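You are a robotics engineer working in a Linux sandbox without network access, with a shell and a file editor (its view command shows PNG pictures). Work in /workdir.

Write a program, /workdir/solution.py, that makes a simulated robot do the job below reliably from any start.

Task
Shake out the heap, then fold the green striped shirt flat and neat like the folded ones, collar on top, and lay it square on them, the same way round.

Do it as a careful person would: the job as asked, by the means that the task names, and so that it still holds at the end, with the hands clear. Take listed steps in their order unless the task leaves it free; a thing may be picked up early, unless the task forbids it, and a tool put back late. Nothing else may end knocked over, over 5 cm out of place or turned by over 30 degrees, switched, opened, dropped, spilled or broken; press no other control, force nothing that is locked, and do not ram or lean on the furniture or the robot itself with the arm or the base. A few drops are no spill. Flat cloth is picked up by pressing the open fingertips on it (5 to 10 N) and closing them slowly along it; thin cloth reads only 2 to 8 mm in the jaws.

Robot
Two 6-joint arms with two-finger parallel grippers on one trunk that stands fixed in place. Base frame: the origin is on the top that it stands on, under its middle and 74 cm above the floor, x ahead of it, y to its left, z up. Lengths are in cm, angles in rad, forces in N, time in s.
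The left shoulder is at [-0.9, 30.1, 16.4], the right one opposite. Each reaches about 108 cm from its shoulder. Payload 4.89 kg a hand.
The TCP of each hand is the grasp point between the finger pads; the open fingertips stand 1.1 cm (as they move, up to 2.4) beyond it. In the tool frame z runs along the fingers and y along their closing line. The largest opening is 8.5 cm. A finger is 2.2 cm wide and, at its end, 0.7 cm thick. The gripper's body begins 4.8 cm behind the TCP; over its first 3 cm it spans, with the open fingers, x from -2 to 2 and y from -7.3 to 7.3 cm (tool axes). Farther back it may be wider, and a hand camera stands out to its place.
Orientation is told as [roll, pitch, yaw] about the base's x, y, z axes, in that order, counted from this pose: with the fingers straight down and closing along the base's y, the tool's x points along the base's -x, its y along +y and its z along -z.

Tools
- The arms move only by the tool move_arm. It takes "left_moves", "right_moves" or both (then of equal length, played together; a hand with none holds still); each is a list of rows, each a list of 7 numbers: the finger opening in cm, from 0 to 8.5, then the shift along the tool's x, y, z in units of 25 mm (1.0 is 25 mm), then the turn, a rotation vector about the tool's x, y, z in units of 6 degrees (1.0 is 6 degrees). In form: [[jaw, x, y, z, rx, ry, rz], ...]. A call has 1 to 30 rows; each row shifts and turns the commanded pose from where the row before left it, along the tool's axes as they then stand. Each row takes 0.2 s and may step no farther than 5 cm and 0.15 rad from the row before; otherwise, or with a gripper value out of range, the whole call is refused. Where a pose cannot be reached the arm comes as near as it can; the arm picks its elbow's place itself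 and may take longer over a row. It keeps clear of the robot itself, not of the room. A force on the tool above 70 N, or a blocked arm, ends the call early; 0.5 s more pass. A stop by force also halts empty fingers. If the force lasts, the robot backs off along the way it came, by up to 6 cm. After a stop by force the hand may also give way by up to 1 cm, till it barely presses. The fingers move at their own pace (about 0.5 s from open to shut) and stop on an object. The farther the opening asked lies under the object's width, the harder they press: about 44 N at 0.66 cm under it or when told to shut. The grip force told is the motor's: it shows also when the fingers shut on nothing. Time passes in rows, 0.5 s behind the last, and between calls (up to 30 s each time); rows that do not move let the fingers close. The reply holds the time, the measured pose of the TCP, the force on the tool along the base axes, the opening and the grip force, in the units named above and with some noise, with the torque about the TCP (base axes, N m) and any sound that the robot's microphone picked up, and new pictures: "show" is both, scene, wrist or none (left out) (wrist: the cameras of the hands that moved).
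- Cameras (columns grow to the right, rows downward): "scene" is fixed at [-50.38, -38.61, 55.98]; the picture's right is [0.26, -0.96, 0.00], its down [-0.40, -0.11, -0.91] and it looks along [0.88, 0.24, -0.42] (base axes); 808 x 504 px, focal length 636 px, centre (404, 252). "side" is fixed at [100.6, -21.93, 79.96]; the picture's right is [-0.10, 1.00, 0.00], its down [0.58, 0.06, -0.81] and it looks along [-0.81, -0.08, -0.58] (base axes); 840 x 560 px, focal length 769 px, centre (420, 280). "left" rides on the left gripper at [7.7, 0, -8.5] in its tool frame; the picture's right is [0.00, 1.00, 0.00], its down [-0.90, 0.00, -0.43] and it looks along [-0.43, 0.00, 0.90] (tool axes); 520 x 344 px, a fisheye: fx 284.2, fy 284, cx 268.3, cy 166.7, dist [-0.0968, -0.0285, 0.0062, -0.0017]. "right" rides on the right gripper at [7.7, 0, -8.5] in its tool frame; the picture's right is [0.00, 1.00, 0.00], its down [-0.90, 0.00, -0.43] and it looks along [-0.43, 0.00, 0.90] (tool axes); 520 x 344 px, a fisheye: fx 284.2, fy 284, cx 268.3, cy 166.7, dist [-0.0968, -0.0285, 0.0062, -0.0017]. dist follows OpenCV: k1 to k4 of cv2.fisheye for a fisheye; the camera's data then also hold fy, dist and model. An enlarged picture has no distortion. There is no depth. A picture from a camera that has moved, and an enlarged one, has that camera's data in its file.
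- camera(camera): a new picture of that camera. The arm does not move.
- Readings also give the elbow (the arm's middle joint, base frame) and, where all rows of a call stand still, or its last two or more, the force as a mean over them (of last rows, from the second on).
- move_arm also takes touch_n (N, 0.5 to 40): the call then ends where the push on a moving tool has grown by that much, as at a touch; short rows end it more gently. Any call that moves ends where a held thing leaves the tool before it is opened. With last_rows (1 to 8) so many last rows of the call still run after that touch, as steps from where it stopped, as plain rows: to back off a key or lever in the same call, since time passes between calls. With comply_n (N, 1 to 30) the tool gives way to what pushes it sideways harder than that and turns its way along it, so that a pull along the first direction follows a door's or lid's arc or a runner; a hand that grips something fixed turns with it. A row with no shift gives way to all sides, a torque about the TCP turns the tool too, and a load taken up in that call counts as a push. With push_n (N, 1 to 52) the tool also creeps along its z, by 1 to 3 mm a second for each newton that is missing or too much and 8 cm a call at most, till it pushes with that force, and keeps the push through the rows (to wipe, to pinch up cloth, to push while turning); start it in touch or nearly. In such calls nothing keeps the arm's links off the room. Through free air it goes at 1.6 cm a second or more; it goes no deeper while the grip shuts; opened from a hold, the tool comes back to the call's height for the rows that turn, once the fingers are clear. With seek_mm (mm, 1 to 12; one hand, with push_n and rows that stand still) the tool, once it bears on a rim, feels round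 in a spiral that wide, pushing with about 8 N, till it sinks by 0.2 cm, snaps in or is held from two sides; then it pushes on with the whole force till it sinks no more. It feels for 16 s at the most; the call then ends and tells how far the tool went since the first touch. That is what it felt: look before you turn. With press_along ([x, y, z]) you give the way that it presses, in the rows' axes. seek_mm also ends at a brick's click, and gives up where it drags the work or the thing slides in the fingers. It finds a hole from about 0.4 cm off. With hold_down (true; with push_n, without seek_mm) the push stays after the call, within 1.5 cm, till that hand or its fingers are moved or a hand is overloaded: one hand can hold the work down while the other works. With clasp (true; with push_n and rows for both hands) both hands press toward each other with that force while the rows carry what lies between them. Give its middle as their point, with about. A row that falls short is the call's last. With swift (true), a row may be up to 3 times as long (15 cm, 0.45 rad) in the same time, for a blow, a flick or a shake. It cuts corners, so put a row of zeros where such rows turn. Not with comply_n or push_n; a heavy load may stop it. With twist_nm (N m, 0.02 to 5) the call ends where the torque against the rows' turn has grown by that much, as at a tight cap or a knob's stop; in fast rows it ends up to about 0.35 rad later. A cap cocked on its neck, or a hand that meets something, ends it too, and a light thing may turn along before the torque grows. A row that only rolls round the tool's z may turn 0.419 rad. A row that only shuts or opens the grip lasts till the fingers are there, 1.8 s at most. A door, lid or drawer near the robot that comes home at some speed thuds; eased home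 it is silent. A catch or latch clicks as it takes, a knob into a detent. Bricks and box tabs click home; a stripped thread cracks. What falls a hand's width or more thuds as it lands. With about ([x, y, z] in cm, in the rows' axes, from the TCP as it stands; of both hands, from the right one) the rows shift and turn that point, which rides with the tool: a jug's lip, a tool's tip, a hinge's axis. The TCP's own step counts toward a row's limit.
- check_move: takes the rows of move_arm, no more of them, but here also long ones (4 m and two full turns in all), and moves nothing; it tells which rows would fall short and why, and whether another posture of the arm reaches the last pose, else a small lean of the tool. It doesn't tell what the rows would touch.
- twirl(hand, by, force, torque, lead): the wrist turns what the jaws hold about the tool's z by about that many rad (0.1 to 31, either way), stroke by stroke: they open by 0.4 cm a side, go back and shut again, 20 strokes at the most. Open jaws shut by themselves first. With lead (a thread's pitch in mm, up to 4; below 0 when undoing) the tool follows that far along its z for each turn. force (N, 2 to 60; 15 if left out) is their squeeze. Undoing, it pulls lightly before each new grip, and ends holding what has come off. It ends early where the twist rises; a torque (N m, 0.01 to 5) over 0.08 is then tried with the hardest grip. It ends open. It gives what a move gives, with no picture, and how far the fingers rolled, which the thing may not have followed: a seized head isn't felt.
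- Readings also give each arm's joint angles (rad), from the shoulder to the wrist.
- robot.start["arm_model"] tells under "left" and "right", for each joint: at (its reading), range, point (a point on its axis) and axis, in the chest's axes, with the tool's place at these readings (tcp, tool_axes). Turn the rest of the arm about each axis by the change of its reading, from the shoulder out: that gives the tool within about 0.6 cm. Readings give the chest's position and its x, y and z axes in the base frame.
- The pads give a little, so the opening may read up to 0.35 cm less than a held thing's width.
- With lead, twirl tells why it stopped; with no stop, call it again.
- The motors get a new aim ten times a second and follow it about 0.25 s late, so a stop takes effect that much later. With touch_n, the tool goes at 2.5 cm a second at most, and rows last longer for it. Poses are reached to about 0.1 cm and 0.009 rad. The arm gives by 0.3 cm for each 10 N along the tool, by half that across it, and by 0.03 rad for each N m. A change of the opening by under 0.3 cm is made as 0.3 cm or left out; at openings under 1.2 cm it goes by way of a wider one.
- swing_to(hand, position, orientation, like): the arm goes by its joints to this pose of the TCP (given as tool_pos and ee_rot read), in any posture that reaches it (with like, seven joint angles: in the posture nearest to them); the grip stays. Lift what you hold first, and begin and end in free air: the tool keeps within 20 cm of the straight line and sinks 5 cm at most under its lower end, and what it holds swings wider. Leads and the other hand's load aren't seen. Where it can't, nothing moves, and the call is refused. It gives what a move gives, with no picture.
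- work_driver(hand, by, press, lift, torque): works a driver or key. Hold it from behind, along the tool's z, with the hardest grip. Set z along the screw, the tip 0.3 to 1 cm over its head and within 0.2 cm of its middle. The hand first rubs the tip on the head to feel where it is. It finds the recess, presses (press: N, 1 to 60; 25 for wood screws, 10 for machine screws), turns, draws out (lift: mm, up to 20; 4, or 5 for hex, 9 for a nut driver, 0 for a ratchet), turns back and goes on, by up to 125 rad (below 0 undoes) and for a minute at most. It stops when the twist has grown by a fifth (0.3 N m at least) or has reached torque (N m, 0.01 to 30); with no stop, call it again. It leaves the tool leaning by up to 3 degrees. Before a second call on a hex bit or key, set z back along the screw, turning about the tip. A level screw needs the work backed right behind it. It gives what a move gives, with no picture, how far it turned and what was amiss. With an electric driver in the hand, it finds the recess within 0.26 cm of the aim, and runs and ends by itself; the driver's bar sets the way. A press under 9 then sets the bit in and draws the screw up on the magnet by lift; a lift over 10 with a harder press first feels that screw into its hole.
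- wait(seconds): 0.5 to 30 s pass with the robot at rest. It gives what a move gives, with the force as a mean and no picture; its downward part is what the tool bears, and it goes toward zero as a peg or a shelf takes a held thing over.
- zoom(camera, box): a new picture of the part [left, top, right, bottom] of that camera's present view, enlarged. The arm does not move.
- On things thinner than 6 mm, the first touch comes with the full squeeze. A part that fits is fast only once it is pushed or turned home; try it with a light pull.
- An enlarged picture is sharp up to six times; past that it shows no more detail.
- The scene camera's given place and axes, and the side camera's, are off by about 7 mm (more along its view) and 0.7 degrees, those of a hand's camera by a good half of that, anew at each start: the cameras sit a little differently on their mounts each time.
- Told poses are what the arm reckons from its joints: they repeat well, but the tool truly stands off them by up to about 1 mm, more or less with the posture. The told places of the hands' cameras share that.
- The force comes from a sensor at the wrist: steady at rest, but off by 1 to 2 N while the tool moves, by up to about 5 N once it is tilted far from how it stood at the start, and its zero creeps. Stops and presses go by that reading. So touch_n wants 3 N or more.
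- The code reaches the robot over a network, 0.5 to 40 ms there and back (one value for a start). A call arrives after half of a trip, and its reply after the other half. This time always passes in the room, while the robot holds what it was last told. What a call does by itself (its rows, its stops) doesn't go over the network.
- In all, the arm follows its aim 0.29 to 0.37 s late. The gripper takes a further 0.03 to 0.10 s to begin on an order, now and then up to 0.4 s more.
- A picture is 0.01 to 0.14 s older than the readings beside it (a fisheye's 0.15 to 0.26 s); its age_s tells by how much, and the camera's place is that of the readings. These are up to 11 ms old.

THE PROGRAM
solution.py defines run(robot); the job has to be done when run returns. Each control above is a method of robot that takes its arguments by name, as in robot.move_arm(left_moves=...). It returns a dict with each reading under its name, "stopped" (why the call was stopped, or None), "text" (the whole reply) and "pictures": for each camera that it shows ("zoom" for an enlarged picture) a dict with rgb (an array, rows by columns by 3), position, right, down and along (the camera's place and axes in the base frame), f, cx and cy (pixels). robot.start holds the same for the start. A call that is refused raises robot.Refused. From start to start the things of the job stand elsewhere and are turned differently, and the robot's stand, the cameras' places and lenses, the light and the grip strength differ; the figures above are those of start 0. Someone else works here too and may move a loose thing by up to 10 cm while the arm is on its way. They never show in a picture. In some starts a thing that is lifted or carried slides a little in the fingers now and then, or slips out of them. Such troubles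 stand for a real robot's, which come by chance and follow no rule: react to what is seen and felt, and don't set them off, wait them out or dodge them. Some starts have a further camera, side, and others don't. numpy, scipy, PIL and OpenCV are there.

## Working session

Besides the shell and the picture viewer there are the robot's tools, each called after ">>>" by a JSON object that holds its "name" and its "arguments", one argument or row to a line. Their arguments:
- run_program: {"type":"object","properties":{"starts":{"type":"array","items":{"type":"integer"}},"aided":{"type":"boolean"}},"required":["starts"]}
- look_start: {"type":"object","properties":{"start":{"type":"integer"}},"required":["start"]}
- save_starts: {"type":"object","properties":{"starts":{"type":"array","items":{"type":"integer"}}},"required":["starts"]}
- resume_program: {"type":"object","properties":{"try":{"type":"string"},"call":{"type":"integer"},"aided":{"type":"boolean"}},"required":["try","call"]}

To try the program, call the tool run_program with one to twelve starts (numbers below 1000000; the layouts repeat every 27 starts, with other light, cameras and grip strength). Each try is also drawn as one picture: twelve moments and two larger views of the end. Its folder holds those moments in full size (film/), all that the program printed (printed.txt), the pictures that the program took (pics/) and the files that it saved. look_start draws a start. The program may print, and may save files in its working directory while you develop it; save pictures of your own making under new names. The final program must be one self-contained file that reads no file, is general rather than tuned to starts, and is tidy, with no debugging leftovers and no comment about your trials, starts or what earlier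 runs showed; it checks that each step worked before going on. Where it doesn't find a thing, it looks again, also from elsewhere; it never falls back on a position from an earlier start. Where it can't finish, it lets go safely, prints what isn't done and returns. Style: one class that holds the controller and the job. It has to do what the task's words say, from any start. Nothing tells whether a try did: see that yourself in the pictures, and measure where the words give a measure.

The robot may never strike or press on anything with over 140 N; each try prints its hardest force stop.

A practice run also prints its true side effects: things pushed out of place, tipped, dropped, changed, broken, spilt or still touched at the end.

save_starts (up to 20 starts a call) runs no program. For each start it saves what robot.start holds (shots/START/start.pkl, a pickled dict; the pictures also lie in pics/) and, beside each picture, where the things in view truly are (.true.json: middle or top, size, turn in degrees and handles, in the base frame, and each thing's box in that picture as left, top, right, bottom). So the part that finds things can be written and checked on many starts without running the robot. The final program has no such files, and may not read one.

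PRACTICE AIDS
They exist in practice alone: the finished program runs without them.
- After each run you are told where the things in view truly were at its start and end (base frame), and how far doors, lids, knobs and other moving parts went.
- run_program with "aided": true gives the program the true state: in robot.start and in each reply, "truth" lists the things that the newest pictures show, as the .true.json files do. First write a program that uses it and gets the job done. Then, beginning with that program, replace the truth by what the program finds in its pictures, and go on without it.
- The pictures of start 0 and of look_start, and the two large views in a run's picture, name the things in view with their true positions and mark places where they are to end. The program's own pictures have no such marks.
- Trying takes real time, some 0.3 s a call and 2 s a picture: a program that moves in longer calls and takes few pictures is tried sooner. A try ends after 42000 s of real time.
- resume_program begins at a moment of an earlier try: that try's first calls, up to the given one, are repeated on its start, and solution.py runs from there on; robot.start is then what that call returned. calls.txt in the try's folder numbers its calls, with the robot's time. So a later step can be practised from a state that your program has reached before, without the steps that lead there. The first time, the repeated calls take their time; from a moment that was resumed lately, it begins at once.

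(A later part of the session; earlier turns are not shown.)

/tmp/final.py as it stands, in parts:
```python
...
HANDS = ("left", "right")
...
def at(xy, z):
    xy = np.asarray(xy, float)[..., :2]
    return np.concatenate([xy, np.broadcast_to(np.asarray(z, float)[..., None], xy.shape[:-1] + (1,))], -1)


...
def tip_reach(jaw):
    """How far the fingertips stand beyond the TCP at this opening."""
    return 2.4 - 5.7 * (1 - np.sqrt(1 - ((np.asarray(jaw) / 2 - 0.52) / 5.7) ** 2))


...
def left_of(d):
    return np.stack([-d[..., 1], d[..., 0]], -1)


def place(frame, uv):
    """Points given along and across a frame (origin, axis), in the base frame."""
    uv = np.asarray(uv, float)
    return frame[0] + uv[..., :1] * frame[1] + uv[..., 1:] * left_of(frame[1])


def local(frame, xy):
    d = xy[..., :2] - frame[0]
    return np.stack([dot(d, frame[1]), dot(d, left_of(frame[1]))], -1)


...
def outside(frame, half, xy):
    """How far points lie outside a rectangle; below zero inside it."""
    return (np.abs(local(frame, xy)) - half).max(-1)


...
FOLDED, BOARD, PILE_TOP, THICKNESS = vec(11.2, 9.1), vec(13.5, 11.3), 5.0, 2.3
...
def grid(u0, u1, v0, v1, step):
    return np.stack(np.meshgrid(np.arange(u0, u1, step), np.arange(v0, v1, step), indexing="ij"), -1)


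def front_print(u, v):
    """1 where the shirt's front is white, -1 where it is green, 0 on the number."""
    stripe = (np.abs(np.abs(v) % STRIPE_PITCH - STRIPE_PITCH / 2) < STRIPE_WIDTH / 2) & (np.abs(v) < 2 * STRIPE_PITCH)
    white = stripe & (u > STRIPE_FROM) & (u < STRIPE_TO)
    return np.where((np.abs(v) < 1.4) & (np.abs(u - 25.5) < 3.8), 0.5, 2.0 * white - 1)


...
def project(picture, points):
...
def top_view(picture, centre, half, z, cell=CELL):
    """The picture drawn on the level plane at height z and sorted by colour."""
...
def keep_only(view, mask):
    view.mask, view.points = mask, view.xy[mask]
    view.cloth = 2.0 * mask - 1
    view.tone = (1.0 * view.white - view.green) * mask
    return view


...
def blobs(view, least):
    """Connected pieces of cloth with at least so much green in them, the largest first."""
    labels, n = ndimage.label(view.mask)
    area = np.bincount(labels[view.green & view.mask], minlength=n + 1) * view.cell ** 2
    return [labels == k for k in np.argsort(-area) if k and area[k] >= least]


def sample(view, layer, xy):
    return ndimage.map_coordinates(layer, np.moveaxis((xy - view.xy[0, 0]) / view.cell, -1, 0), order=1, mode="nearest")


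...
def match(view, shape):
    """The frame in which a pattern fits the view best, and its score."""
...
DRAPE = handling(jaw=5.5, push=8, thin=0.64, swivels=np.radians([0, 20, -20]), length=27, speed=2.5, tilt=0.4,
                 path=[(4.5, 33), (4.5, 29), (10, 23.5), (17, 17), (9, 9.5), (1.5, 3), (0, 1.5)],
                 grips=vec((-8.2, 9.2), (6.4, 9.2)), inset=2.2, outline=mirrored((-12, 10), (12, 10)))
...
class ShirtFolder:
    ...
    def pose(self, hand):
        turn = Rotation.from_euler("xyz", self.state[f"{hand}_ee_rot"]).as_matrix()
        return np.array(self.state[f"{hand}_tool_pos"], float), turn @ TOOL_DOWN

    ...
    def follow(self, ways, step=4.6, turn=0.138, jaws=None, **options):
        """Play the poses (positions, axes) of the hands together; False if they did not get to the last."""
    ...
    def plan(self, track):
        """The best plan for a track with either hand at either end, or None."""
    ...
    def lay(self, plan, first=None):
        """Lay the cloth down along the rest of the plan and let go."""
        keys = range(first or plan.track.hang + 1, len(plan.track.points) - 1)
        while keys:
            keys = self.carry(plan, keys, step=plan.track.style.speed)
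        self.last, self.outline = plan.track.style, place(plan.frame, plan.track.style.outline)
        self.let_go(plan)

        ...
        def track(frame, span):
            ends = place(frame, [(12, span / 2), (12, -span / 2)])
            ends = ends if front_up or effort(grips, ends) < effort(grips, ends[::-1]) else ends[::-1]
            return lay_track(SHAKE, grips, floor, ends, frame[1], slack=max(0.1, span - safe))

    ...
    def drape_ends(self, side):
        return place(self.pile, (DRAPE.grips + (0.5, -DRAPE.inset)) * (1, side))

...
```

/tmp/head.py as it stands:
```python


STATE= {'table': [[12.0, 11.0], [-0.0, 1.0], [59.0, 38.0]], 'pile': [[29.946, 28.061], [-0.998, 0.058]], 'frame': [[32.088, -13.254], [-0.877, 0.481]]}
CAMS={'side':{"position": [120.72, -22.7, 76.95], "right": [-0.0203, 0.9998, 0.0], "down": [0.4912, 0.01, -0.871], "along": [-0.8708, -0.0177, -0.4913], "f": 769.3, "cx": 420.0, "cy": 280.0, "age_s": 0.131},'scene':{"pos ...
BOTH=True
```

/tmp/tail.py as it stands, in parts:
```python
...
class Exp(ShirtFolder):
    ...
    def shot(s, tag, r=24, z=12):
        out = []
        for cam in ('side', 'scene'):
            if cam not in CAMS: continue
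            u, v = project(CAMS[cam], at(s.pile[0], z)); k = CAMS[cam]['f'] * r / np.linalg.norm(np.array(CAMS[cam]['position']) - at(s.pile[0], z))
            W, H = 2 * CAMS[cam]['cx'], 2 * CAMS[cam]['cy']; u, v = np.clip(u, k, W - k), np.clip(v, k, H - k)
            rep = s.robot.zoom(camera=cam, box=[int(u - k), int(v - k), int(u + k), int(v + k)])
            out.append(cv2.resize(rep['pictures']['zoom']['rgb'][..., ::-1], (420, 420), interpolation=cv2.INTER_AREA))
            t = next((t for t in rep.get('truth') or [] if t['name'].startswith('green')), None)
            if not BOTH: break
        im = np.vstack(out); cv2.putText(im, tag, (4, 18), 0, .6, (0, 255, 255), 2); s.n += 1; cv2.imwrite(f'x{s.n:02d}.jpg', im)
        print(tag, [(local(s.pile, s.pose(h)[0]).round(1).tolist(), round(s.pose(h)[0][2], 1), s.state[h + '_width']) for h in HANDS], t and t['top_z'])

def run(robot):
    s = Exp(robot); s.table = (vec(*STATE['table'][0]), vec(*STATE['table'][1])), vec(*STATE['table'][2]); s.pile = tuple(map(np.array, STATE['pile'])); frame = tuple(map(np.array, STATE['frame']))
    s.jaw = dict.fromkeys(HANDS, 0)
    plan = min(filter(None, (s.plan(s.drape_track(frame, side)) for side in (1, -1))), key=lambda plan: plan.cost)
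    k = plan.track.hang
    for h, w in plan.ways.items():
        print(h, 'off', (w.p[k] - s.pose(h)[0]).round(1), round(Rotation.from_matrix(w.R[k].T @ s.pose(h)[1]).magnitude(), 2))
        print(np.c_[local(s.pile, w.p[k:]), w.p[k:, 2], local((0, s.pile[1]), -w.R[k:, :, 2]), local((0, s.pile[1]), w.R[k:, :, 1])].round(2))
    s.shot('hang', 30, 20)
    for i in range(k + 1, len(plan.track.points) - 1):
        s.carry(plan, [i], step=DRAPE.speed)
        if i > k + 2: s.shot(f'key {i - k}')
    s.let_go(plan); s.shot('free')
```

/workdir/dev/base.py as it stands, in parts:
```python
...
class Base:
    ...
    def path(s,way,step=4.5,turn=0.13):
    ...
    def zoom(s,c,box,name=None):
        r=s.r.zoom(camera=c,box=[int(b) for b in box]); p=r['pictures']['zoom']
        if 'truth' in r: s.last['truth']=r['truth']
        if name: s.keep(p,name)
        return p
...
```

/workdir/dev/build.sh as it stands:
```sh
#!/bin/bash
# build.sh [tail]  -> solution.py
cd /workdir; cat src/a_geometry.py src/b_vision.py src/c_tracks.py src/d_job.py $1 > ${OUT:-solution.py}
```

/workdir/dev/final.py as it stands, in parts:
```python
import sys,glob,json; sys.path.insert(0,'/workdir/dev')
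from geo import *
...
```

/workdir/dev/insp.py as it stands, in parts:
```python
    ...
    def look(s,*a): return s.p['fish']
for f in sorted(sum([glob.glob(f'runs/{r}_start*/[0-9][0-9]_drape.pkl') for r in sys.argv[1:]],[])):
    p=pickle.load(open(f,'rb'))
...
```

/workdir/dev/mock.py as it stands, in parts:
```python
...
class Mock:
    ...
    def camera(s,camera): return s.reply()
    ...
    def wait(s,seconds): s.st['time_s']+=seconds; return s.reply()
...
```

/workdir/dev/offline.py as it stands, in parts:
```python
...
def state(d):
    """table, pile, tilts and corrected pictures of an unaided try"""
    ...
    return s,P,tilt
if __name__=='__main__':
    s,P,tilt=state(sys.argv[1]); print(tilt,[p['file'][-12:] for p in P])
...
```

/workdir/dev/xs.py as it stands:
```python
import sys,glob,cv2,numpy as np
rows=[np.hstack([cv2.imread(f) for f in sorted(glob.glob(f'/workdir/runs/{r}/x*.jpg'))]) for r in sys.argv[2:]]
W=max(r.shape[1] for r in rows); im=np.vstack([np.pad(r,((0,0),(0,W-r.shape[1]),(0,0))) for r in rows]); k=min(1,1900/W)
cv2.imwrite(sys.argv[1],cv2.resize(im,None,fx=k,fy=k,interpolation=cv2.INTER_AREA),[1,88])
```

View /tmp/f.jpg

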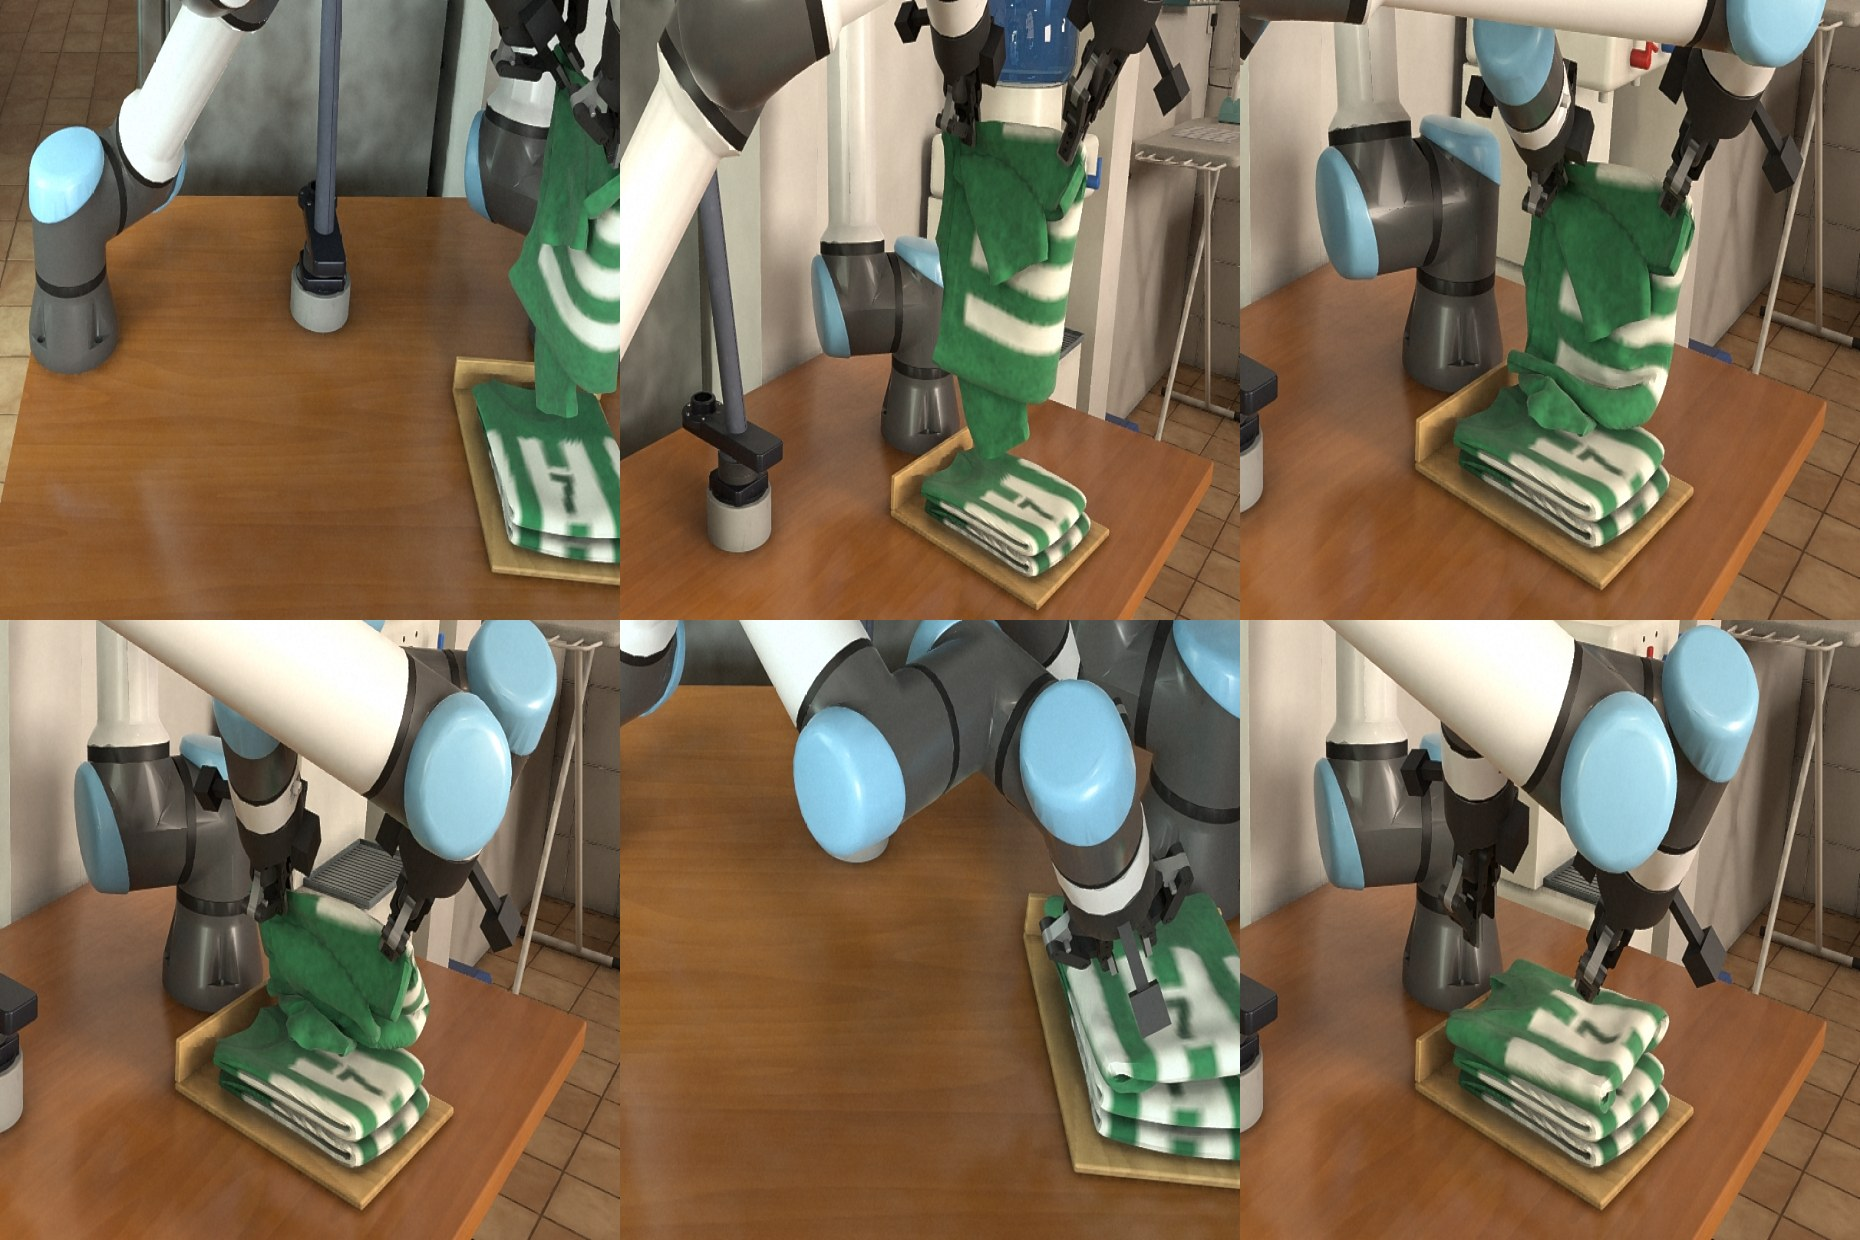

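```bash
cd /workdir; python - <<'E'
s=open('dev/exp_tail.py').read()
s=s[:s.index("    for h, w in plan.ways.items():")]
s=s.replace("""u, v = np.clip(u, k, W - k), np.clip(v, k, H - k)
            rep = s.robot.zoom(camera=cam, box=[int(u - k), int(v - k), int(u + k), int(v + k)])
            out.append(cv2.resize(rep['pictures']['zoom']['rgb'][..., ::-1], (420, 420), interpolation=cv2.INTER_AREA))""",
"""kw = k * W / H; u0 = u; u, v = np.clip(u, kw, W - kw), np.clip(v, k, H - k)
            rep = s.robot.zoom(camera=cam, box=[int(u - kw), int(v - k), int(u + kw), int(v + k)]); im = rep['pictures']['zoom']['rgb'][..., ::-1]; h, w = im.shape[:2]
            c = int(np.clip(w / 2 + (u0 - u) / kw * w / 2, h / 2, w - h / 2)); out.append(cv2.resize(im[:, max(0, c - h // 2):c + h // 2], (420, 420), interpolation=cv2.INTER_AREA))""")
s=s.replace("round(s.pose(h)[0][2], 1)","float(round(s.pose(h)[0][2], 1))")
open('dev/exp_base.py','w').write(s)
E
cat > /tmp/e.py <<'E'
    ways = plan.ways; b = left_of(s.pile[1])
    def go(dv, du=0):
        s.follow({h: ([w.p[k] + at(dv * b + du * s.pile[1] * np.sign(local(s.pile, w.p[k])[0]), 0)], [w.R[k]]) for h, w in ways.items()}, step=1.5)
    s.shot('hang', 24, 24)
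    for t in (0.5, 1.5):
        s.state.update(robot.wait(seconds=t)); s.shot(f'wait {t}', 24, 24)
    go(0, 0.5); s.state.update(robot.wait(seconds=1)); s.shot('apart 1', 24, 24); print(s.state['left_contact_force'], s.state['right_contact_force'])
    go(0, 1.0); s.state.update(robot.wait(seconds=1)); s.shot('apart 2', 24, 24); print(s.state['left_contact_force'], s.state['right_contact_force'])
    go(0, 0.3)
    plan.frame = s.pile; s.lay(plan); s.shot('free', 17, 6)
E
cat /tmp/head.py dev/exp_base.py /tmp/e.py > /tmp/tail.py; bash dev/build.sh /tmp/tail.py; python -c "import solution"
```

```text
(no output)
```

>>> {"name": "resume_program", "arguments": {
  "try": "026_start200",
  "call": 47,
  "aided": true
}}

```text
start 200: the program ran to its end; ended at 155 s after 21 calls; force stops 0; side effects: none; picture: runs/029_start200/film.png
truly, at the start (base frame, cm): green striped shirt middle [26.9, -17.9, 3.2], its own corners (two of the hem, then the upper outer ends) [[34.9, -17.4, 0.1], [27.6, -18.2, 0.1], [21.9, -8.1, 0.1], [32.5, -25.6, 0.1]], the middle of its top edge [18.5, -15.8, 0.5], 20% lying open; folded striped shirt middle [29.9, 28.1, 3.9], turned 86.0 degrees
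truly, at the end (base frame, cm): green striped shirt middle [29.9, 27.7, 6.4], its own corners (two of the hem, then the upper outer ends) [[20.8, 25.5, 5.6], [20.7, 27.6, 5.4], [26.2, 29.1, 5.8], [29.2, 30.9, 6.7]], the middle of its top edge [19.0, 28.4, 5.2], 26% lying open; folded striped shirt middle [30.0, 28.1, 3.9], turned 86.0 degrees; folded striped shirt middle [30.5, 28.6, 1.8], turned 84.0 degrees; shirt board middle [29.8, 28.6, 2.3], turned 85.0 degrees
hang [([6.1, 4.3], 39.6, 0.8), ([-9.0, 2.9], 39.6, 0.8)] 40.1
wait 0.5 [([6.1, 4.3], 39.6, 0.8), ([-9.1, 2.9], 39.6, 0.8)] 40.1
wait 1.5 [([6.1, 4.3], 39.6, 0.8), ([-9.1, 2.9], 39.6, 0.8)] 40.1
apart 1 [([6.7, 4.1], 39.9, 0.8), ([-9.4, 3.1], 40.3, 0.8)] 40.4
[2.5, -0.1, 0.5] [-1.0, 1.2, -0.8]
apart 2 [([7.2, 4.1], 39.9, 0.8), ([-9.8, 3.0], 40.3, 0.8)] 40.4
[6.1, -0.4, 0.3] [-4.3, 1.4, -0.4]
free [([6.3, 8.0], 16.8, 2.6), ([-8.8, 8.1], 16.5, 2.6)] 8.7
```

```bash
cd /workdir; python dev/xs.py /tmp/f.jpg 029_start200
```

```text
(no output)
```

View /tmp/f.jpg

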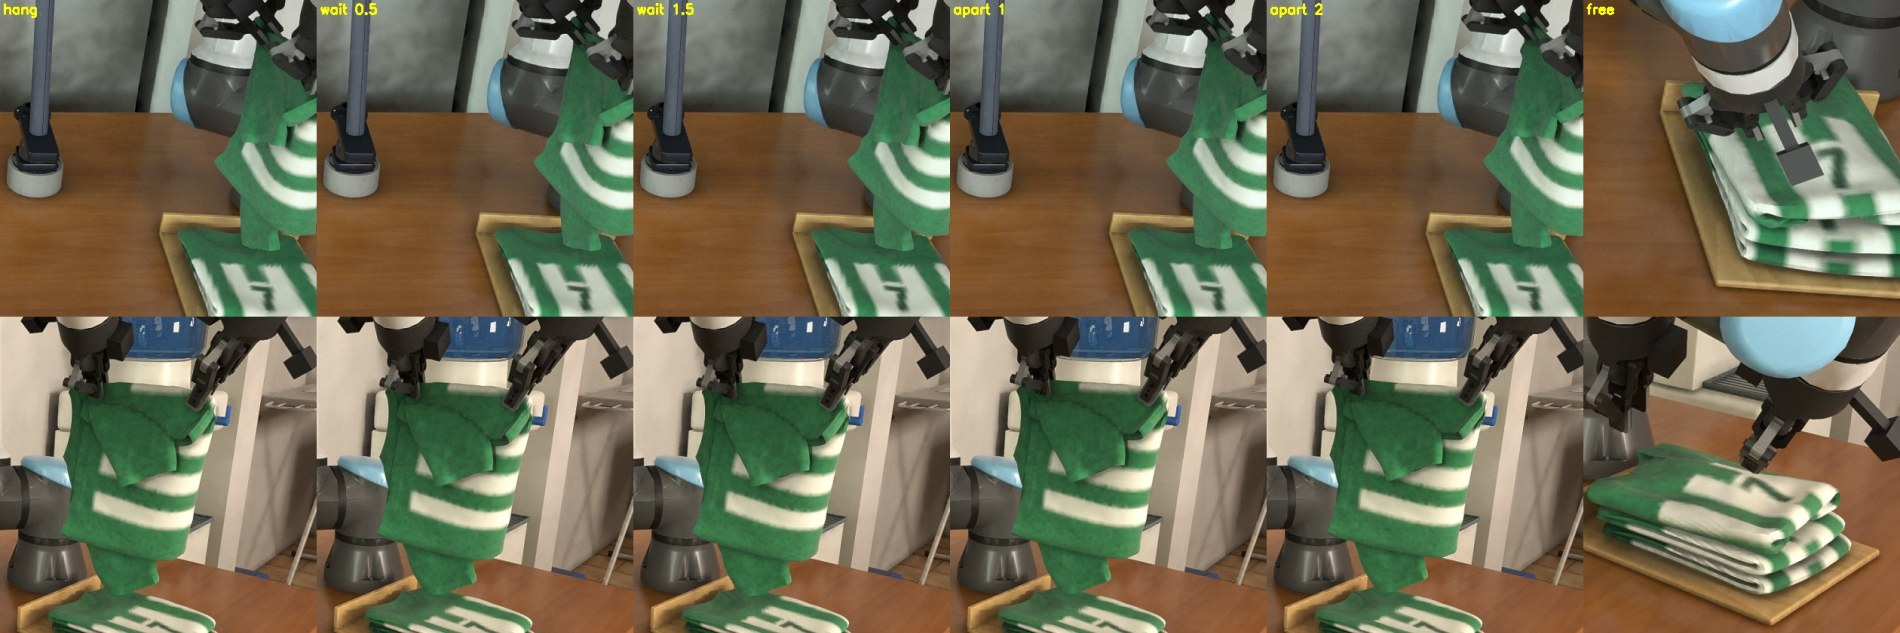

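```bash
cd /workdir; for d in runs/01[6-9]_* runs/02[0-5]_*; do [ -f $d/log.txt ] || continue; python - $d <<'E'
import sys,re
L=open(sys.argv[1]+'/log.txt').read().split('\n'); out=[]
for i,l in enumerate(L):
    if l.startswith('[drape cost'):
        tops=[]
        for m in L[i+1:]:
            if re.match(r'\[(shake|spread|halve|drape) cost',m): break
            t=re.search(r'top ([\d.]+)',m)
            if t and (m.startswith('[free') or m.startswith('[inspect')): tops.append(t.group(1))
        w=next((re.findall(r'w=([\d.]+)',m) for m in L[i+1:] if m.startswith('[hang')),None)
        print(sys.argv[1][5:],int(sys.argv[1].split('start')[1])%27,l[1:l.index('] t=')],w,tops)
E
done
```

```text
018_start10 10 drape cost 0.9 left sw0 [15  0]/[15 14] right sw0 [0 0]/[ 0 15] ['0.59', '0.63'] ['10.2']
018_start12 12 drape cost 3.4 right sw0 [15  0]/[ 15 -14] left sw0 [0 0]/[ 0 30] ['0.68', '0.61'] ['9.2']
018_start14 14 drape cost 1.9 left sw0 [15  0]/[ 0 45] right sw0 [0 0]/[ 0 15] ['0.76', '0.72'] ['8.9']
019_start18 18 drape cost 10.2 right sw0 [30  0]/[ 0 60] left sw0 [0 0]/[-15   0] ['0.57', '0.51'] ['9.7', '9.7']
019_start19 19 drape cost 4.4 right sw0 [30  0]/[30 26] left sw0 [0 0]/[ 0 15] ['0.73', '0.64'] ['9.1', '9.1']
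019_start2 2 drape cost 1.8 left sw0 [15  0]/[15 14] right sw0 [0 0]/[ 0 30] ['0.52', '0.64'] []
019_start5 5 drape cost 1.9 left sw0 [15  0]/[15 29] right sw0 [0 0]/[ 0 30] ['0.65', '0.53'] ['9.0', '9.0']
022_start38 11 drape cost 3.5 right sw0 [15  0]/[30 26] left sw0 [0 0]/[15 29] ['0.4', '0.4'] []
022_start47 20 drape cost 8.3 right sw20 [14 -5]/[-15  48] left sw0 [-15   0]/[-15   0] ['0.56', '0.56'] ['9.5', '9.5']
022_start51 24 drape cost 7.6 left sw0 [15  0]/[15 29] right sw0 [0 0]/[ 0 30] ['0.67', '0.61'] []
022_start51 24 drape cost 2.9 left sw0 [15  0]/[15 29] right sw0 [0 0]/[ 0 30] ['0.67', '0.61'] ['9.6', '9.6']
022_start54 0 drape cost 1.1 right sw0 [15  0]/[ 15 -14] left sw0 [0 0]/[  0 -15] ['0.6', '0.55'] ['9.5', '9.5']
024_start28 1 drape cost 4.7 right sw0 [30  0]/[15 57] left sw0 [0 0]/[ 0 30] ['0.68', '0.68'] ['9.3', '9.3', '8.3']
024_start38 11 drape cost 3.4 right sw0 [15  0]/[30 26] left sw0 [0 0]/[15 29] ['0.75', '0.65'] ['9.1', '9.1']
024_start44 17 drape cost 1.7 left sw0 [15  0]/[15 14] right sw0 [0 0]/[ 0 30] ['0.76', '0.61'] ['10.5']
024_start74 20 drape cost 10.2 right sw0 [30  0]/[ 0 60] left sw0 [0 0]/[-15   0] ['0.65', '0.65'] ['9.3', '9.3']
025_start56 2 drape cost 1.7 left sw0 [15  0]/[15 14] right sw0 [0 0]/[ 0 30] ['0.53', '0.61'] ['9.1', '9.2']
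025_start67 13 drape cost 2.1 left sw0 [15  0]/[15 14] right sw0 [0 0]/[ 0 30] ['0.56', '0.56'] ['9.7', '9.7']
025_start71 17 drape cost 1.6 left sw0 [15  0]/[15 14] right sw0 [0 0]/[ 0 30] ['0.66', '0.73'] ['8.8', '8.8']
025_start72 18 drape cost 9.6 right sw0 [30  0]/[ 0 60] left sw0 [0 0]/[-15   0] ['0.52', '0.64'] ['8.5', '8.3']
025_start81 0 drape cost 1.1 right sw0 [15  0]/[15 29] left sw0 [0 0]/[ 0 15] ['0.67', '0.59'] ['8.8', '8.4']
025_start88 7 drape cost 1.1 right sw0 [15  0]/[ 15 -14] left sw0 [0 0]/[  0 -15] ['0.75', '0.6'] ['9.3', '8.9']
```

```bash
cd /workdir; cut -c1-170 runs/024_start28/log.txt | grep -v -E "^\[(push|touch|laid|hang|free)" | tail -32; cat > dev/insp2.py <<'E'
import sys; sys.path.insert(0,'/workdir/dev')
from offline import *
import os
def items():
    out=[]
    for f in sorted(glob.glob('runs/01[89]_start*/[0-9][0-9]_drape.pkl')+glob.glob('runs/02[0-9]_start*/[0-9][0-9]_drape.pkl')+glob.glob('runs/0[3-9][0-9]_start*/[0-9][0-9]_drape.pkl')):
        p=pickle.load(open(f,'rb'))
        if 'fish' in p and p.get('z',5): out.append((f[5:].replace('_start','/').replace('_drape.pkl',''),p['fish'],p['pile'],p['table']))
    for d in sorted(glob.glob('runs/026_start*')):
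        s,P,t=state(d); pile=S.match(S.top_view(P[-2],s.pile[0],30,S.PILE_TOP),S.PACKAGE)[0]
        out.append((d[5:].replace('_start','/'),P[-1],pile,s.table))
    return out
if __name__=='__main__': pickle.dump(items(),open('/tmp/items.pkl','wb'))
E
python dev/insp2.py; python - <<'E'
import sys; sys.path.insert(0,'/workdir/dev')
from offline import *
ims=[]
for name,p,pile,table in pickle.load(open('/tmp/items.pkl','rb')):
    view=S.top_view(p,pile[0],32,7.3); pcs=S.blobs(S.keep_only(view, view.mask & (S.outside(*table, view.xy) < 3)), 50); S.keep_only(view,np.any(pcs,0))
    frame,score=S.match(view,S.PACKAGE)
    uv=S.grid(-13,13,-11,11,.125)[::-1,::-1]; xy=S.place(frame,uv); u,v=S.project(p,S.at(xy,7.3)); rgb=cv2.remap(p['rgb'],u.astype('f'),v.astype('f'),cv2.INTER_CUBIC)[...,::-1].copy()
    t=S.sample(view,view.tone,xy); want=S.front_print(uv[...,0]+S.STRIPE_TO-1,uv[...,1]); ins=(np.abs(uv[...,0]+1)<9.5)&(np.abs(uv[...,1])<8.3)
    bad=(t*want<-0.2)&ins|ins&(np.abs(t)<.2)&(S.sample(view,view.cloth,xy)<0); e=rgb.copy(); e[bad]=(0,0,255)
    cv2.putText(rgb,name,(2,12),0,.42,(0,255,255),1); cv2.putText(e,'%.2f'%score,(2,12),0,.45,(0,255,255),1); ims.append(np.vstack([rgb,e]))
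while len(ims)%10: ims.append(0*ims[0])
cv2.imwrite('/tmp/f.jpg',np.vstack([np.hstack(ims[i:i+10]) for i in range(0,len(ims),10)]),[1,90])
E
```

```text
[pile [14.3 20. ] -139.3] t=111 r=1976 | own [[26.9, -24.8, 0.2], [19.3, 6.0, 0.3], [28.4, 10.4, 0.8], [36.8, -26.4, 0.7]] neck [21.5, -9.6, 0.3] open 0.53 top 3.0
[drape cost 4.7 right sw0 [30  0]/[15 57] left sw0 [0 0]/[ 0 30]] t=111 r=1976 | own [[26.9, -24.8, 0.2], [19.3, 6.0, 0.3], [28.4, 10.4, 0.8], [36.8, -26.4, 0.7]] neck [2
[shut True] t=124 r=2196 l:[ 27.9 -17.8   2.8] w=0.72 g=19 F=[ 2  1 11] r:[ 42.5 -13.8   3. ] w=0.72 g=15 F=[ 0  2 12] | own [[26.2, -22.6, 0.4], [19.2, 3.4, 0.3], [28.3,
[look drape] t=140 r=2631 | own [[9.3, 11.8, 5.1], [6.6, 17.2, 5.1], [13.3, 19.3, 5.8], [12.0, 22.2, 6.5]] neck [6.6, 13.2, 5.2] open 0.28 top 9.3
[inspect True [0.5 0. ]] t=140 r=2632 | own [[9.3, 11.8, 5.1], [6.6, 17.2, 5.1], [13.3, 19.3, 5.8], [12.0, 22.2, 6.5]] neck [6.6, 13.2, 5.2] open 0.28 top 9.3
[patting] t=152 r=2774 l:[25.2 20.   8.2] w=0.45 g=0 F=[2 2 6] r:[13.9  9.9  8.6] w=0.45 g=0 F=[-1  0  1] | own [[9.3, 11.8, 5.1], [6.5, 17.2, 5.1], [13.3, 19.3, 5.8], [1
[patted] t=153 r=2820 l:[25.7 20.3 19.3] w=0.45 g=0 F=[ 1  1 -1] r:[13.8  9.8 19.9] w=0.45 g=0 F=[0 0 0] | own [[9.2, 11.8, 5.1], [6.5, 17.2, 5.1], [13.3, 19.3, 5.8], [12
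[patting] t=168 r=2966 l:[ 3.6 20.3  8.7] w=0.45 g=0 F=[-1  0  2] r:[15.9 30.9  8.8] w=0.45 g=0 F=[0 2 4] | own [[9.2, 11.8, 5.1], [6.5, 17.2, 5.1], [13.3, 19.3, 5.8], [1
[patted] t=169 r=3005 l:[ 3.3 20.  19.5] w=0.45 g=0 F=[0 0 1] r:[16.4 31.  19.5] w=0.45 g=0 F=[-1  1  3] | own [[9.2, 11.8, 5.1], [6.6, 17.2, 5.1], [13.3, 19.3, 5.8], [11
[look drape] t=173 r=3020 | own [[9.2, 11.8, 5.1], [6.6, 17.2, 5.1], [13.3, 19.3, 5.8], [11.9, 22.2, 6.5]] neck [6.5, 13.2, 5.1] open 0.29 top 8.3
[inspect True [ 0.6 -0.1]] t=173 r=3020 | own [[9.2, 11.8, 5.1], [6.6, 17.2, 5.1], [13.3, 19.3, 5.8], [11.9, 22.2, 6.5]] neck [6.5, 13.2, 5.1] open 0.29 top 8.3
[shake cost 3.2 left sw0 [30  0]/[30  0] right sw0 [0 0]/[0 0]] t=173 r=3022 | own [[9.2, 11.8, 5.1], [6.6, 17.2, 5.1], [13.3, 19.3, 5.8], [11.9, 22.2, 6.5]] neck [6.5, 1
[shut True] t=189 r=3310 l:[24.6 20.   8.2] w=0.4 g=11 F=[-3  0  9] r:[13.6 10.1  8.3] w=0.35 g=15 F=[1 1 3] | own [[9.1, 11.8, 5.1], [6.6, 17.1, 5.1], [13.2, 19.2, 5.8],
[stretch] t=195 r=3450 l:[54.4 -5.  47.2] w=0.35 g=8 F=[-1 -2  0] r:[ 55.1 -20.2  47.3] w=0.35 g=14 F=[0 2 1] | own [[60.7, -2.6, 22.4], [58.6, -5.1, 14.3], [54.7, -13.2,
[look shake] t=207 r=3682 | own [[40.2, 4.3, 0.2], [47.7, -4.3, 0.2], [47.7, -13.4, 0.7], [34.4, -13.5, 1.8]] neck [24.6, -23.6, 0.2] open 0.45 top 6.0
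[seen halved 0.25/0.50 area 662  u [22.1 49.4]] t=207 r=3683 | own [[40.2, 4.3, 0.2], [47.7, -4.3, 0.2], [47.7, -13.4, 0.7], [34.4, -13.5, 1.8]] neck [24.6, -23.6, 0.2] o
[shake cost 1.3 left sw0 [0 0]/[-15   0] right sw0 [15  0]/[0 0]] t=207 r=3686 | own [[40.2, 4.3, 0.2], [47.7, -4.3, 0.2], [47.7, -13.4, 0.7], [34.4, -13.5, 1.8]] neck [2
[shut True] t=224 r=4013 l:[38.   3.6  2.7] w=0.35 g=46 F=[ 0 -1  3] r:[ 20.3 -22.1   3. ] w=0.35 g=19 F=[0 2 6] | own [[39.3, 5.4, 0.2], [47.8, -4.4, 0.4], [47.6, -13.8,
[stretch] t=231 r=4178 l:[31.5 20.  47.4] w=0.33 g=46 F=[0 0 0] r:[59.  -7.5 47.4] w=0.33 g=16 F=[-2  1  0] | own [[29.9, 21.7, 44.9], [34.0, 20.2, 18.8], [59.0, -1.4, 14
[look shake] t=243 r=4359 | own [[8.2, -4.8, 0.6], [25.6, 11.6, 0.2], [53.4, -8.4, 0.9], [35.0, -16.6, 1.8]] neck [39.0, -29.5, 0.2] open 0.69 top 4.0
[seen halved 0.31/0.48 area 1016  u [23.9 56.3]] t=243 r=4360 | own [[8.2, -4.8, 0.6], [25.6, 11.6, 0.2], [53.4, -8.4, 0.9], [35.0, -16.6, 1.8]] neck [39.0, -29.5, 0.2] o
[spread cost 0.7 right sw0 [0 0]/[15  0] left sw0 [0 0]/[15  0]] t=243 r=4363 | own [[8.2, -4.8, 0.6], [25.6, 11.6, 0.2], [53.4, -8.4, 0.9], [35.0, -16.6, 1.8]] neck [39.
[shut True] t=255 r=4446 l:[ 52.  -12.8   2.6] w=0.33 g=13 F=[0 1 5] r:[ 35.4 -30.4   2.6] w=0.25 g=46 F=[-2  0  5] | own [[8.2, -4.8, 0.6], [25.6, 11.6, 0.2], [51.2, -10
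[look spread] t=272 r=4636 | own [[42.3, -26.4, 0.2], [49.8, -6.0, 0.7], [23.6, 11.3, 0.3], [21.5, -22.2, 1.1]] neck [9.2, -9.0, 0.6] open 0.81 top 4.1
[seen flat 0.78/0.68 area 1219 [[-12.3, 12.9], [-15.2, 12.5], [-22.7, 14.3]] u [ 0.7 43.5]] t=272 r=4637 | own [[42.3, -26.4, 0.2], [49.8, -6.0, 0.7], [23.6, 11.3, 0.3], 
[shake cost 2.9 right sw0 [-30   0]/[-15 -14] left sw0 [0 0]/[0 0]] t=272 r=4641 | own [[42.3, -26.4, 0.2], [49.8, -6.0, 0.7], [23.6, 11.3, 0.3], [21.5, -22.2, 1.1]] neck
[shut True] t=291 r=4823 l:[23.5 10.6  2.7] w=0.35 g=46 F=[-1 -2  6] r:[ 23.3 -24.5   2.8] w=0.33 g=9 F=[-1  0 10] | own [[42.2, -26.4, 0.2], [49.6, -5.8, 0.6], [23.5, 11
[stretch] t=297 r=4924 l:[45.2 12.5 47.4] w=0.35 g=46 F=[0 0 0] r:[ 64.7 -21.4  47.4] w=0.33 g=10 F=[-1  0  1] | own [[65.9, -21.9, 18.5], [51.2, 4.4, 14.2], [44.6, 13.6,
[look shake] t=307 r=5051 | own [[58.4, -27.0, 0.2], [48.3, 3.0, 0.7], [14.9, -8.2, 1.4], [34.0, -32.2, 1.4]] neck [32.1, -17.0, 0.2] open 0.63 top 5.2
[seen halved 0.61/0.62 area 925 [[12.4, 17.0], [-15.7, 15.8], [-16.0, 16.1]] u [ 1.6 37. ]] t=307 r=5052 | own [[58.4, -27.0, 0.2], [48.3, 3.0, 0.7], [14.9, -8.2, 1.4], [
[spread cost 2.0 right sw0 [0 0]/[-15   0] left sw0 [0 0]/[0 0]] t=307 r=5055 | own [[58.4, -27.0, 0.2], [48.3, 3.0, 0.7], [14.9, -8.2, 1.4], [34.0, -32.2, 1.4]] neck [32
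[shut True] t=321 r=5158 l:[48.6 -1.2  2.7] w=0.35 g=46 F=[-1  1  6] r:[ 56.7 -23.8   2.7] w=0.2 g=46 F=[-1 -1  5] | own [[57.5, -25.3, 0.1], [49.0, 0.9, 0.7], [15.0, -8.
```

View /tmp/f.jpg

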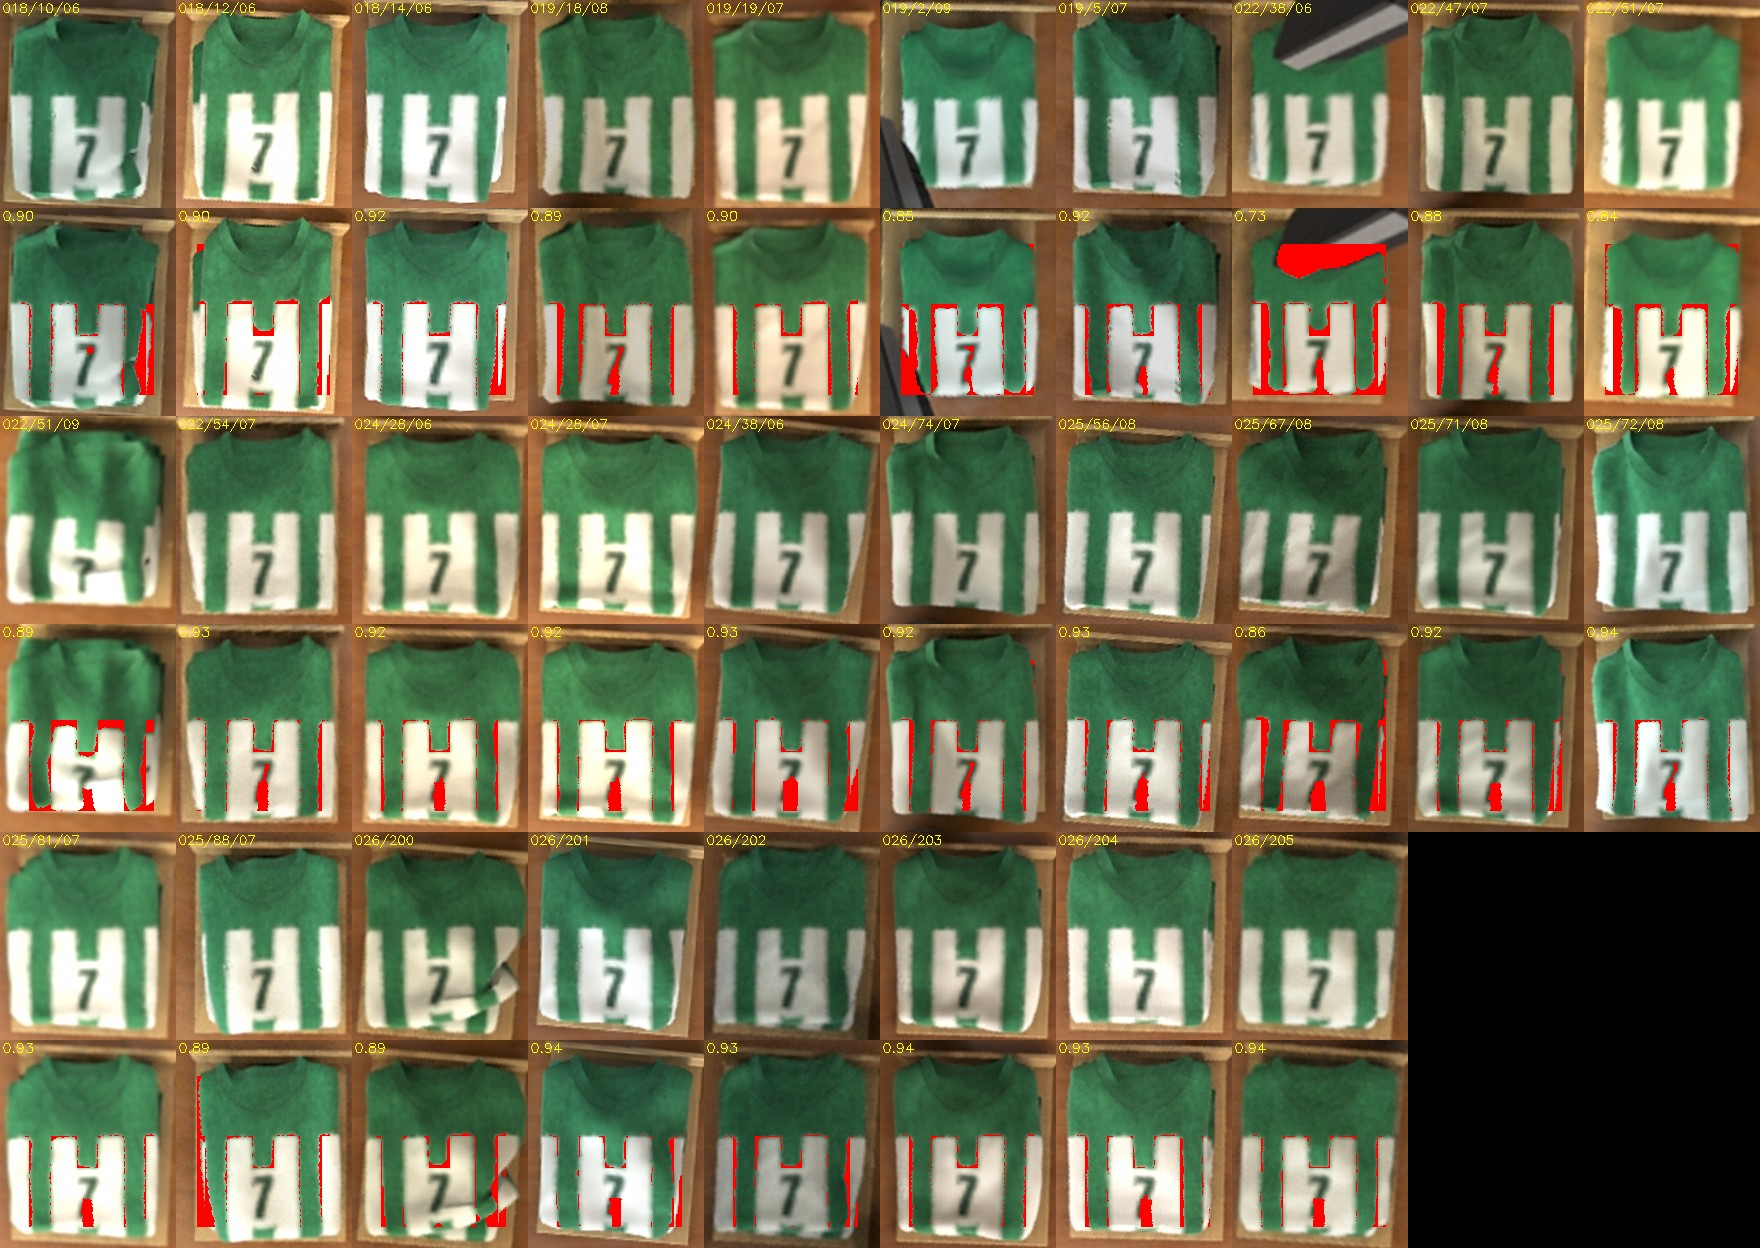

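```bash
cd /workdir; cat > /tmp/m.py <<'E'
import sys; sys.path.insert(0,'/workdir/dev')
from offline import *
from scipy import ndimage
for name,p,pile,table in pickle.load(open('/tmp/items.pkl','rb')):
    view=S.top_view(p,pile[0],32,7.3); pcs=S.blobs(S.keep_only(view, view.mask & (S.outside(*table, view.xy) < 3)), 50); S.keep_only(view,np.any(pcs,0))
    frame,score=S.match(view,S.PACKAGE); out=[]
    for u0,v1 in((-8.5,7.5),(-9,7.8),(-9.5,7)):
      uv=S.grid(u0,-.4,-v1,v1+.01,.25); light=S.sample(view,view.light,S.place(frame,uv))
      d=np.abs(light[3:]-light[:-3])[:,np.abs(uv[0,:,1])>1.9]
      out.append('%5.1f %5.1f'%((d>.25).sum()/16,(d>.4).sum()/16))
    print('%-10s %.2f'%(name,score),' | '.join(out))
E
python /tmp/m.py
```

```text
018/10/06  0.90   2.9   0.8 |   3.4   0.9 |   3.9   1.0
018/12/06  0.90   0.2   0.0 |   0.1   0.0 |   0.2   0.0
018/14/06  0.92   0.2   0.0 |   0.1   0.0 |   0.3   0.0
019/18/08  0.89   0.0   0.0 |   0.0   0.0 |   0.1   0.0
019/19/07  0.90   0.0   0.0 |   0.0   0.0 |   0.0   0.0
019/2/09   0.85   3.2   2.4 |   4.4   2.9 |   4.2   2.2
019/5/07   0.92   0.4   0.0 |   0.4   0.0 |   1.0   0.0
022/38/06  0.73   0.0   0.0 |   0.0   0.0 |   1.3   0.2
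022/47/07  0.88   0.4   0.0 |   0.4   0.0 |   0.6   0.0
022/51/07  0.84   0.0   0.0 |   0.0   0.0 |   0.0   0.0
022/51/09  0.89   2.4   0.4 |   2.8   0.5 |   2.5   0.2
022/54/07  0.93   0.0   0.0 |   0.0   0.0 |   0.0   0.0
024/28/06  0.92   0.0   0.0 |   0.0   0.0 |   0.0   0.0
024/28/07  0.92   0.8   0.0 |   0.9   0.0 |   1.3   0.1
024/38/06  0.93   0.0   0.0 |   0.1   0.0 |   0.2   0.0
024/74/07  0.92   0.1   0.0 |   0.1   0.0 |   0.2   0.0
025/56/08  0.93   0.1   0.0 |   0.3   0.0 |   0.1   0.0
025/67/08  0.86   2.5   0.1 |   3.0   0.1 |   2.9   0.3
025/71/08  0.92   0.2   0.0 |   0.2   0.0 |   0.4   0.0
025/72/08  0.94   0.1   0.0 |   0.2   0.0 |   0.4   0.1
025/81/07  0.93   0.0   0.0 |   0.0   0.0 |   0.1   0.0
025/88/07  0.89   0.2   0.0 |   0.3   0.0 |   0.4   0.0
026/200    0.89   6.1   2.8 |   7.6   3.6 |   7.9   3.9
026/201    0.94   0.4   0.0 |   0.4   0.0 |   0.4   0.0
026/202    0.93   0.4   0.1 |   0.5   0.0 |   0.4   0.1
026/203    0.94   0.1   0.0 |   0.1   0.0 |   0.2   0.0
026/204    0.93   0.1   0.0 |   0.1   0.0 |   0.1   0.0
026/205    0.94   0.0   0.0 |   0.0   0.0 |   0.0   0.0
```

```bash
cd /workdir; cat > dev/cyc.py <<'E'
    def tops():
        out = []
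        for h in HANDS:
            p = robot.camera(camera=h)['pictures'][h]; uv = grid(-15, 15, -15, 15, .1)[::-1, ::-1]; u, v = project(p, at(place(s.pile, uv), 7.3))
            out.append(cv2.remap(p['rgb'], u.astype('f'), v.astype('f'), cv2.INTER_LINEAR)[..., ::-1])
        return out
    side = 1 if local(s.pile, plan.track.points[-1].mean(0))[1] > 0 else -1
    layers = {h: w.layer[None] for h, w in plan.ways.items()}; base = plan; b = side * left_of(s.pile[1])
    def lay(path, apart, speed):
        ends = s.drape_ends(side); ways = {}
        for j, (h, w) in enumerate(base.ways.items()):
            pts = np.array([at(ends[j] - back * b + (2 * j - 1) * a / 2 * s.pile[1], PILE_TOP + .3 + z) for (back, z), a in zip(path, np.broadcast_to(apart, len(path)))])
            R = w.R[k + np.clip(np.arange(len(path)), 0, len(w.R) - k - 2)]; ways[h] = pts - tip_reach(0) * R[:, :, 2], R
        s.follow(ways, speed); return ways
    for name, path, apart, speed in CYCLES:
        ways = lay(path, apart, speed); im = np.vstack(tops()); cv2.putText(im, name, (4, 18), 0, .6, (0, 255, 255), 2); s.n += 1; cv2.imwrite(f'x{s.n:02d}.jpg', im)
        print(name, [s.state[h + '_width'] for h in HANDS])
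        s.follow({h: (w.p[[k + 4, k, k]], w.R[[k + 4, k, k]]) for h, w in base.ways.items()}, 4.5)
E
cat >> /tmp/head.py <<'E'
P0 = DRAPE.path
CYCLES = [('base', P0, 0, 2.5), ('taut', P0, 1.2, 2.5), ('slow', P0, 0, 1.3), ('base', P0, 0, 2.5), ('taut', P0, 1.2, 2.5), ('slow', P0, 0, 1.3)]
E
cat /tmp/head.py dev/exp_base.py dev/cyc.py > /tmp/tail.py; bash dev/build.sh /tmp/tail.py; python -c "import solution"
```

```text
(no output)
```

>>> {"name": "resume_program", "arguments": {
  "try": "026_start200",
  "call": 47
}}

```text
start 200: the program ran to its end; ended at 195 s after 26 calls; force stops 0; side effects: fs shirt is still touched; picture: runs/030_start200/film.png
truly, at the start (base frame, cm): green striped shirt middle [26.9, -17.9, 3.2], its own corners (two of the hem, then the upper outer ends) [[34.9, -17.4, 0.1], [27.6, -18.2, 0.1], [21.9, -8.1, 0.1], [32.5, -25.6, 0.1]], the middle of its top edge [18.5, -15.8, 0.5], 20% lying open; folded striped shirt middle [29.9, 28.1, 3.9], turned 86.0 degrees
truly, at the end (base frame, cm): green striped shirt middle [29.7, 26.9, 28.0], its own corners (two of the hem, then the upper outer ends) [[20.6, 26.7, 33.1], [20.0, 26.0, 15.1], [26.3, 29.1, 8.5], [28.0, 25.3, 25.8]], the middle of its top edge [18.4, 27.3, 32.7], 9% lying open; folded striped shirt middle [30.0, 27.9, 3.9], turned 86.0 degrees; folded striped shirt middle [30.6, 28.6, 1.8], turned 84.0 degrees; shirt board middle [29.8, 28.6, 2.3], turned 85.0 degrees
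base [0.8, 0.8]
taut [0.76, 0.8]
slow [0.76, 0.76]
base [0.52, 0.76]
taut [0.52, 0.52]
slow [0.52, 0.48]
```

```bash
cd /workdir; python dev/xs.py /tmp/f.jpg 030_start200; bash dev/build.sh
```

```text
(no output)
```

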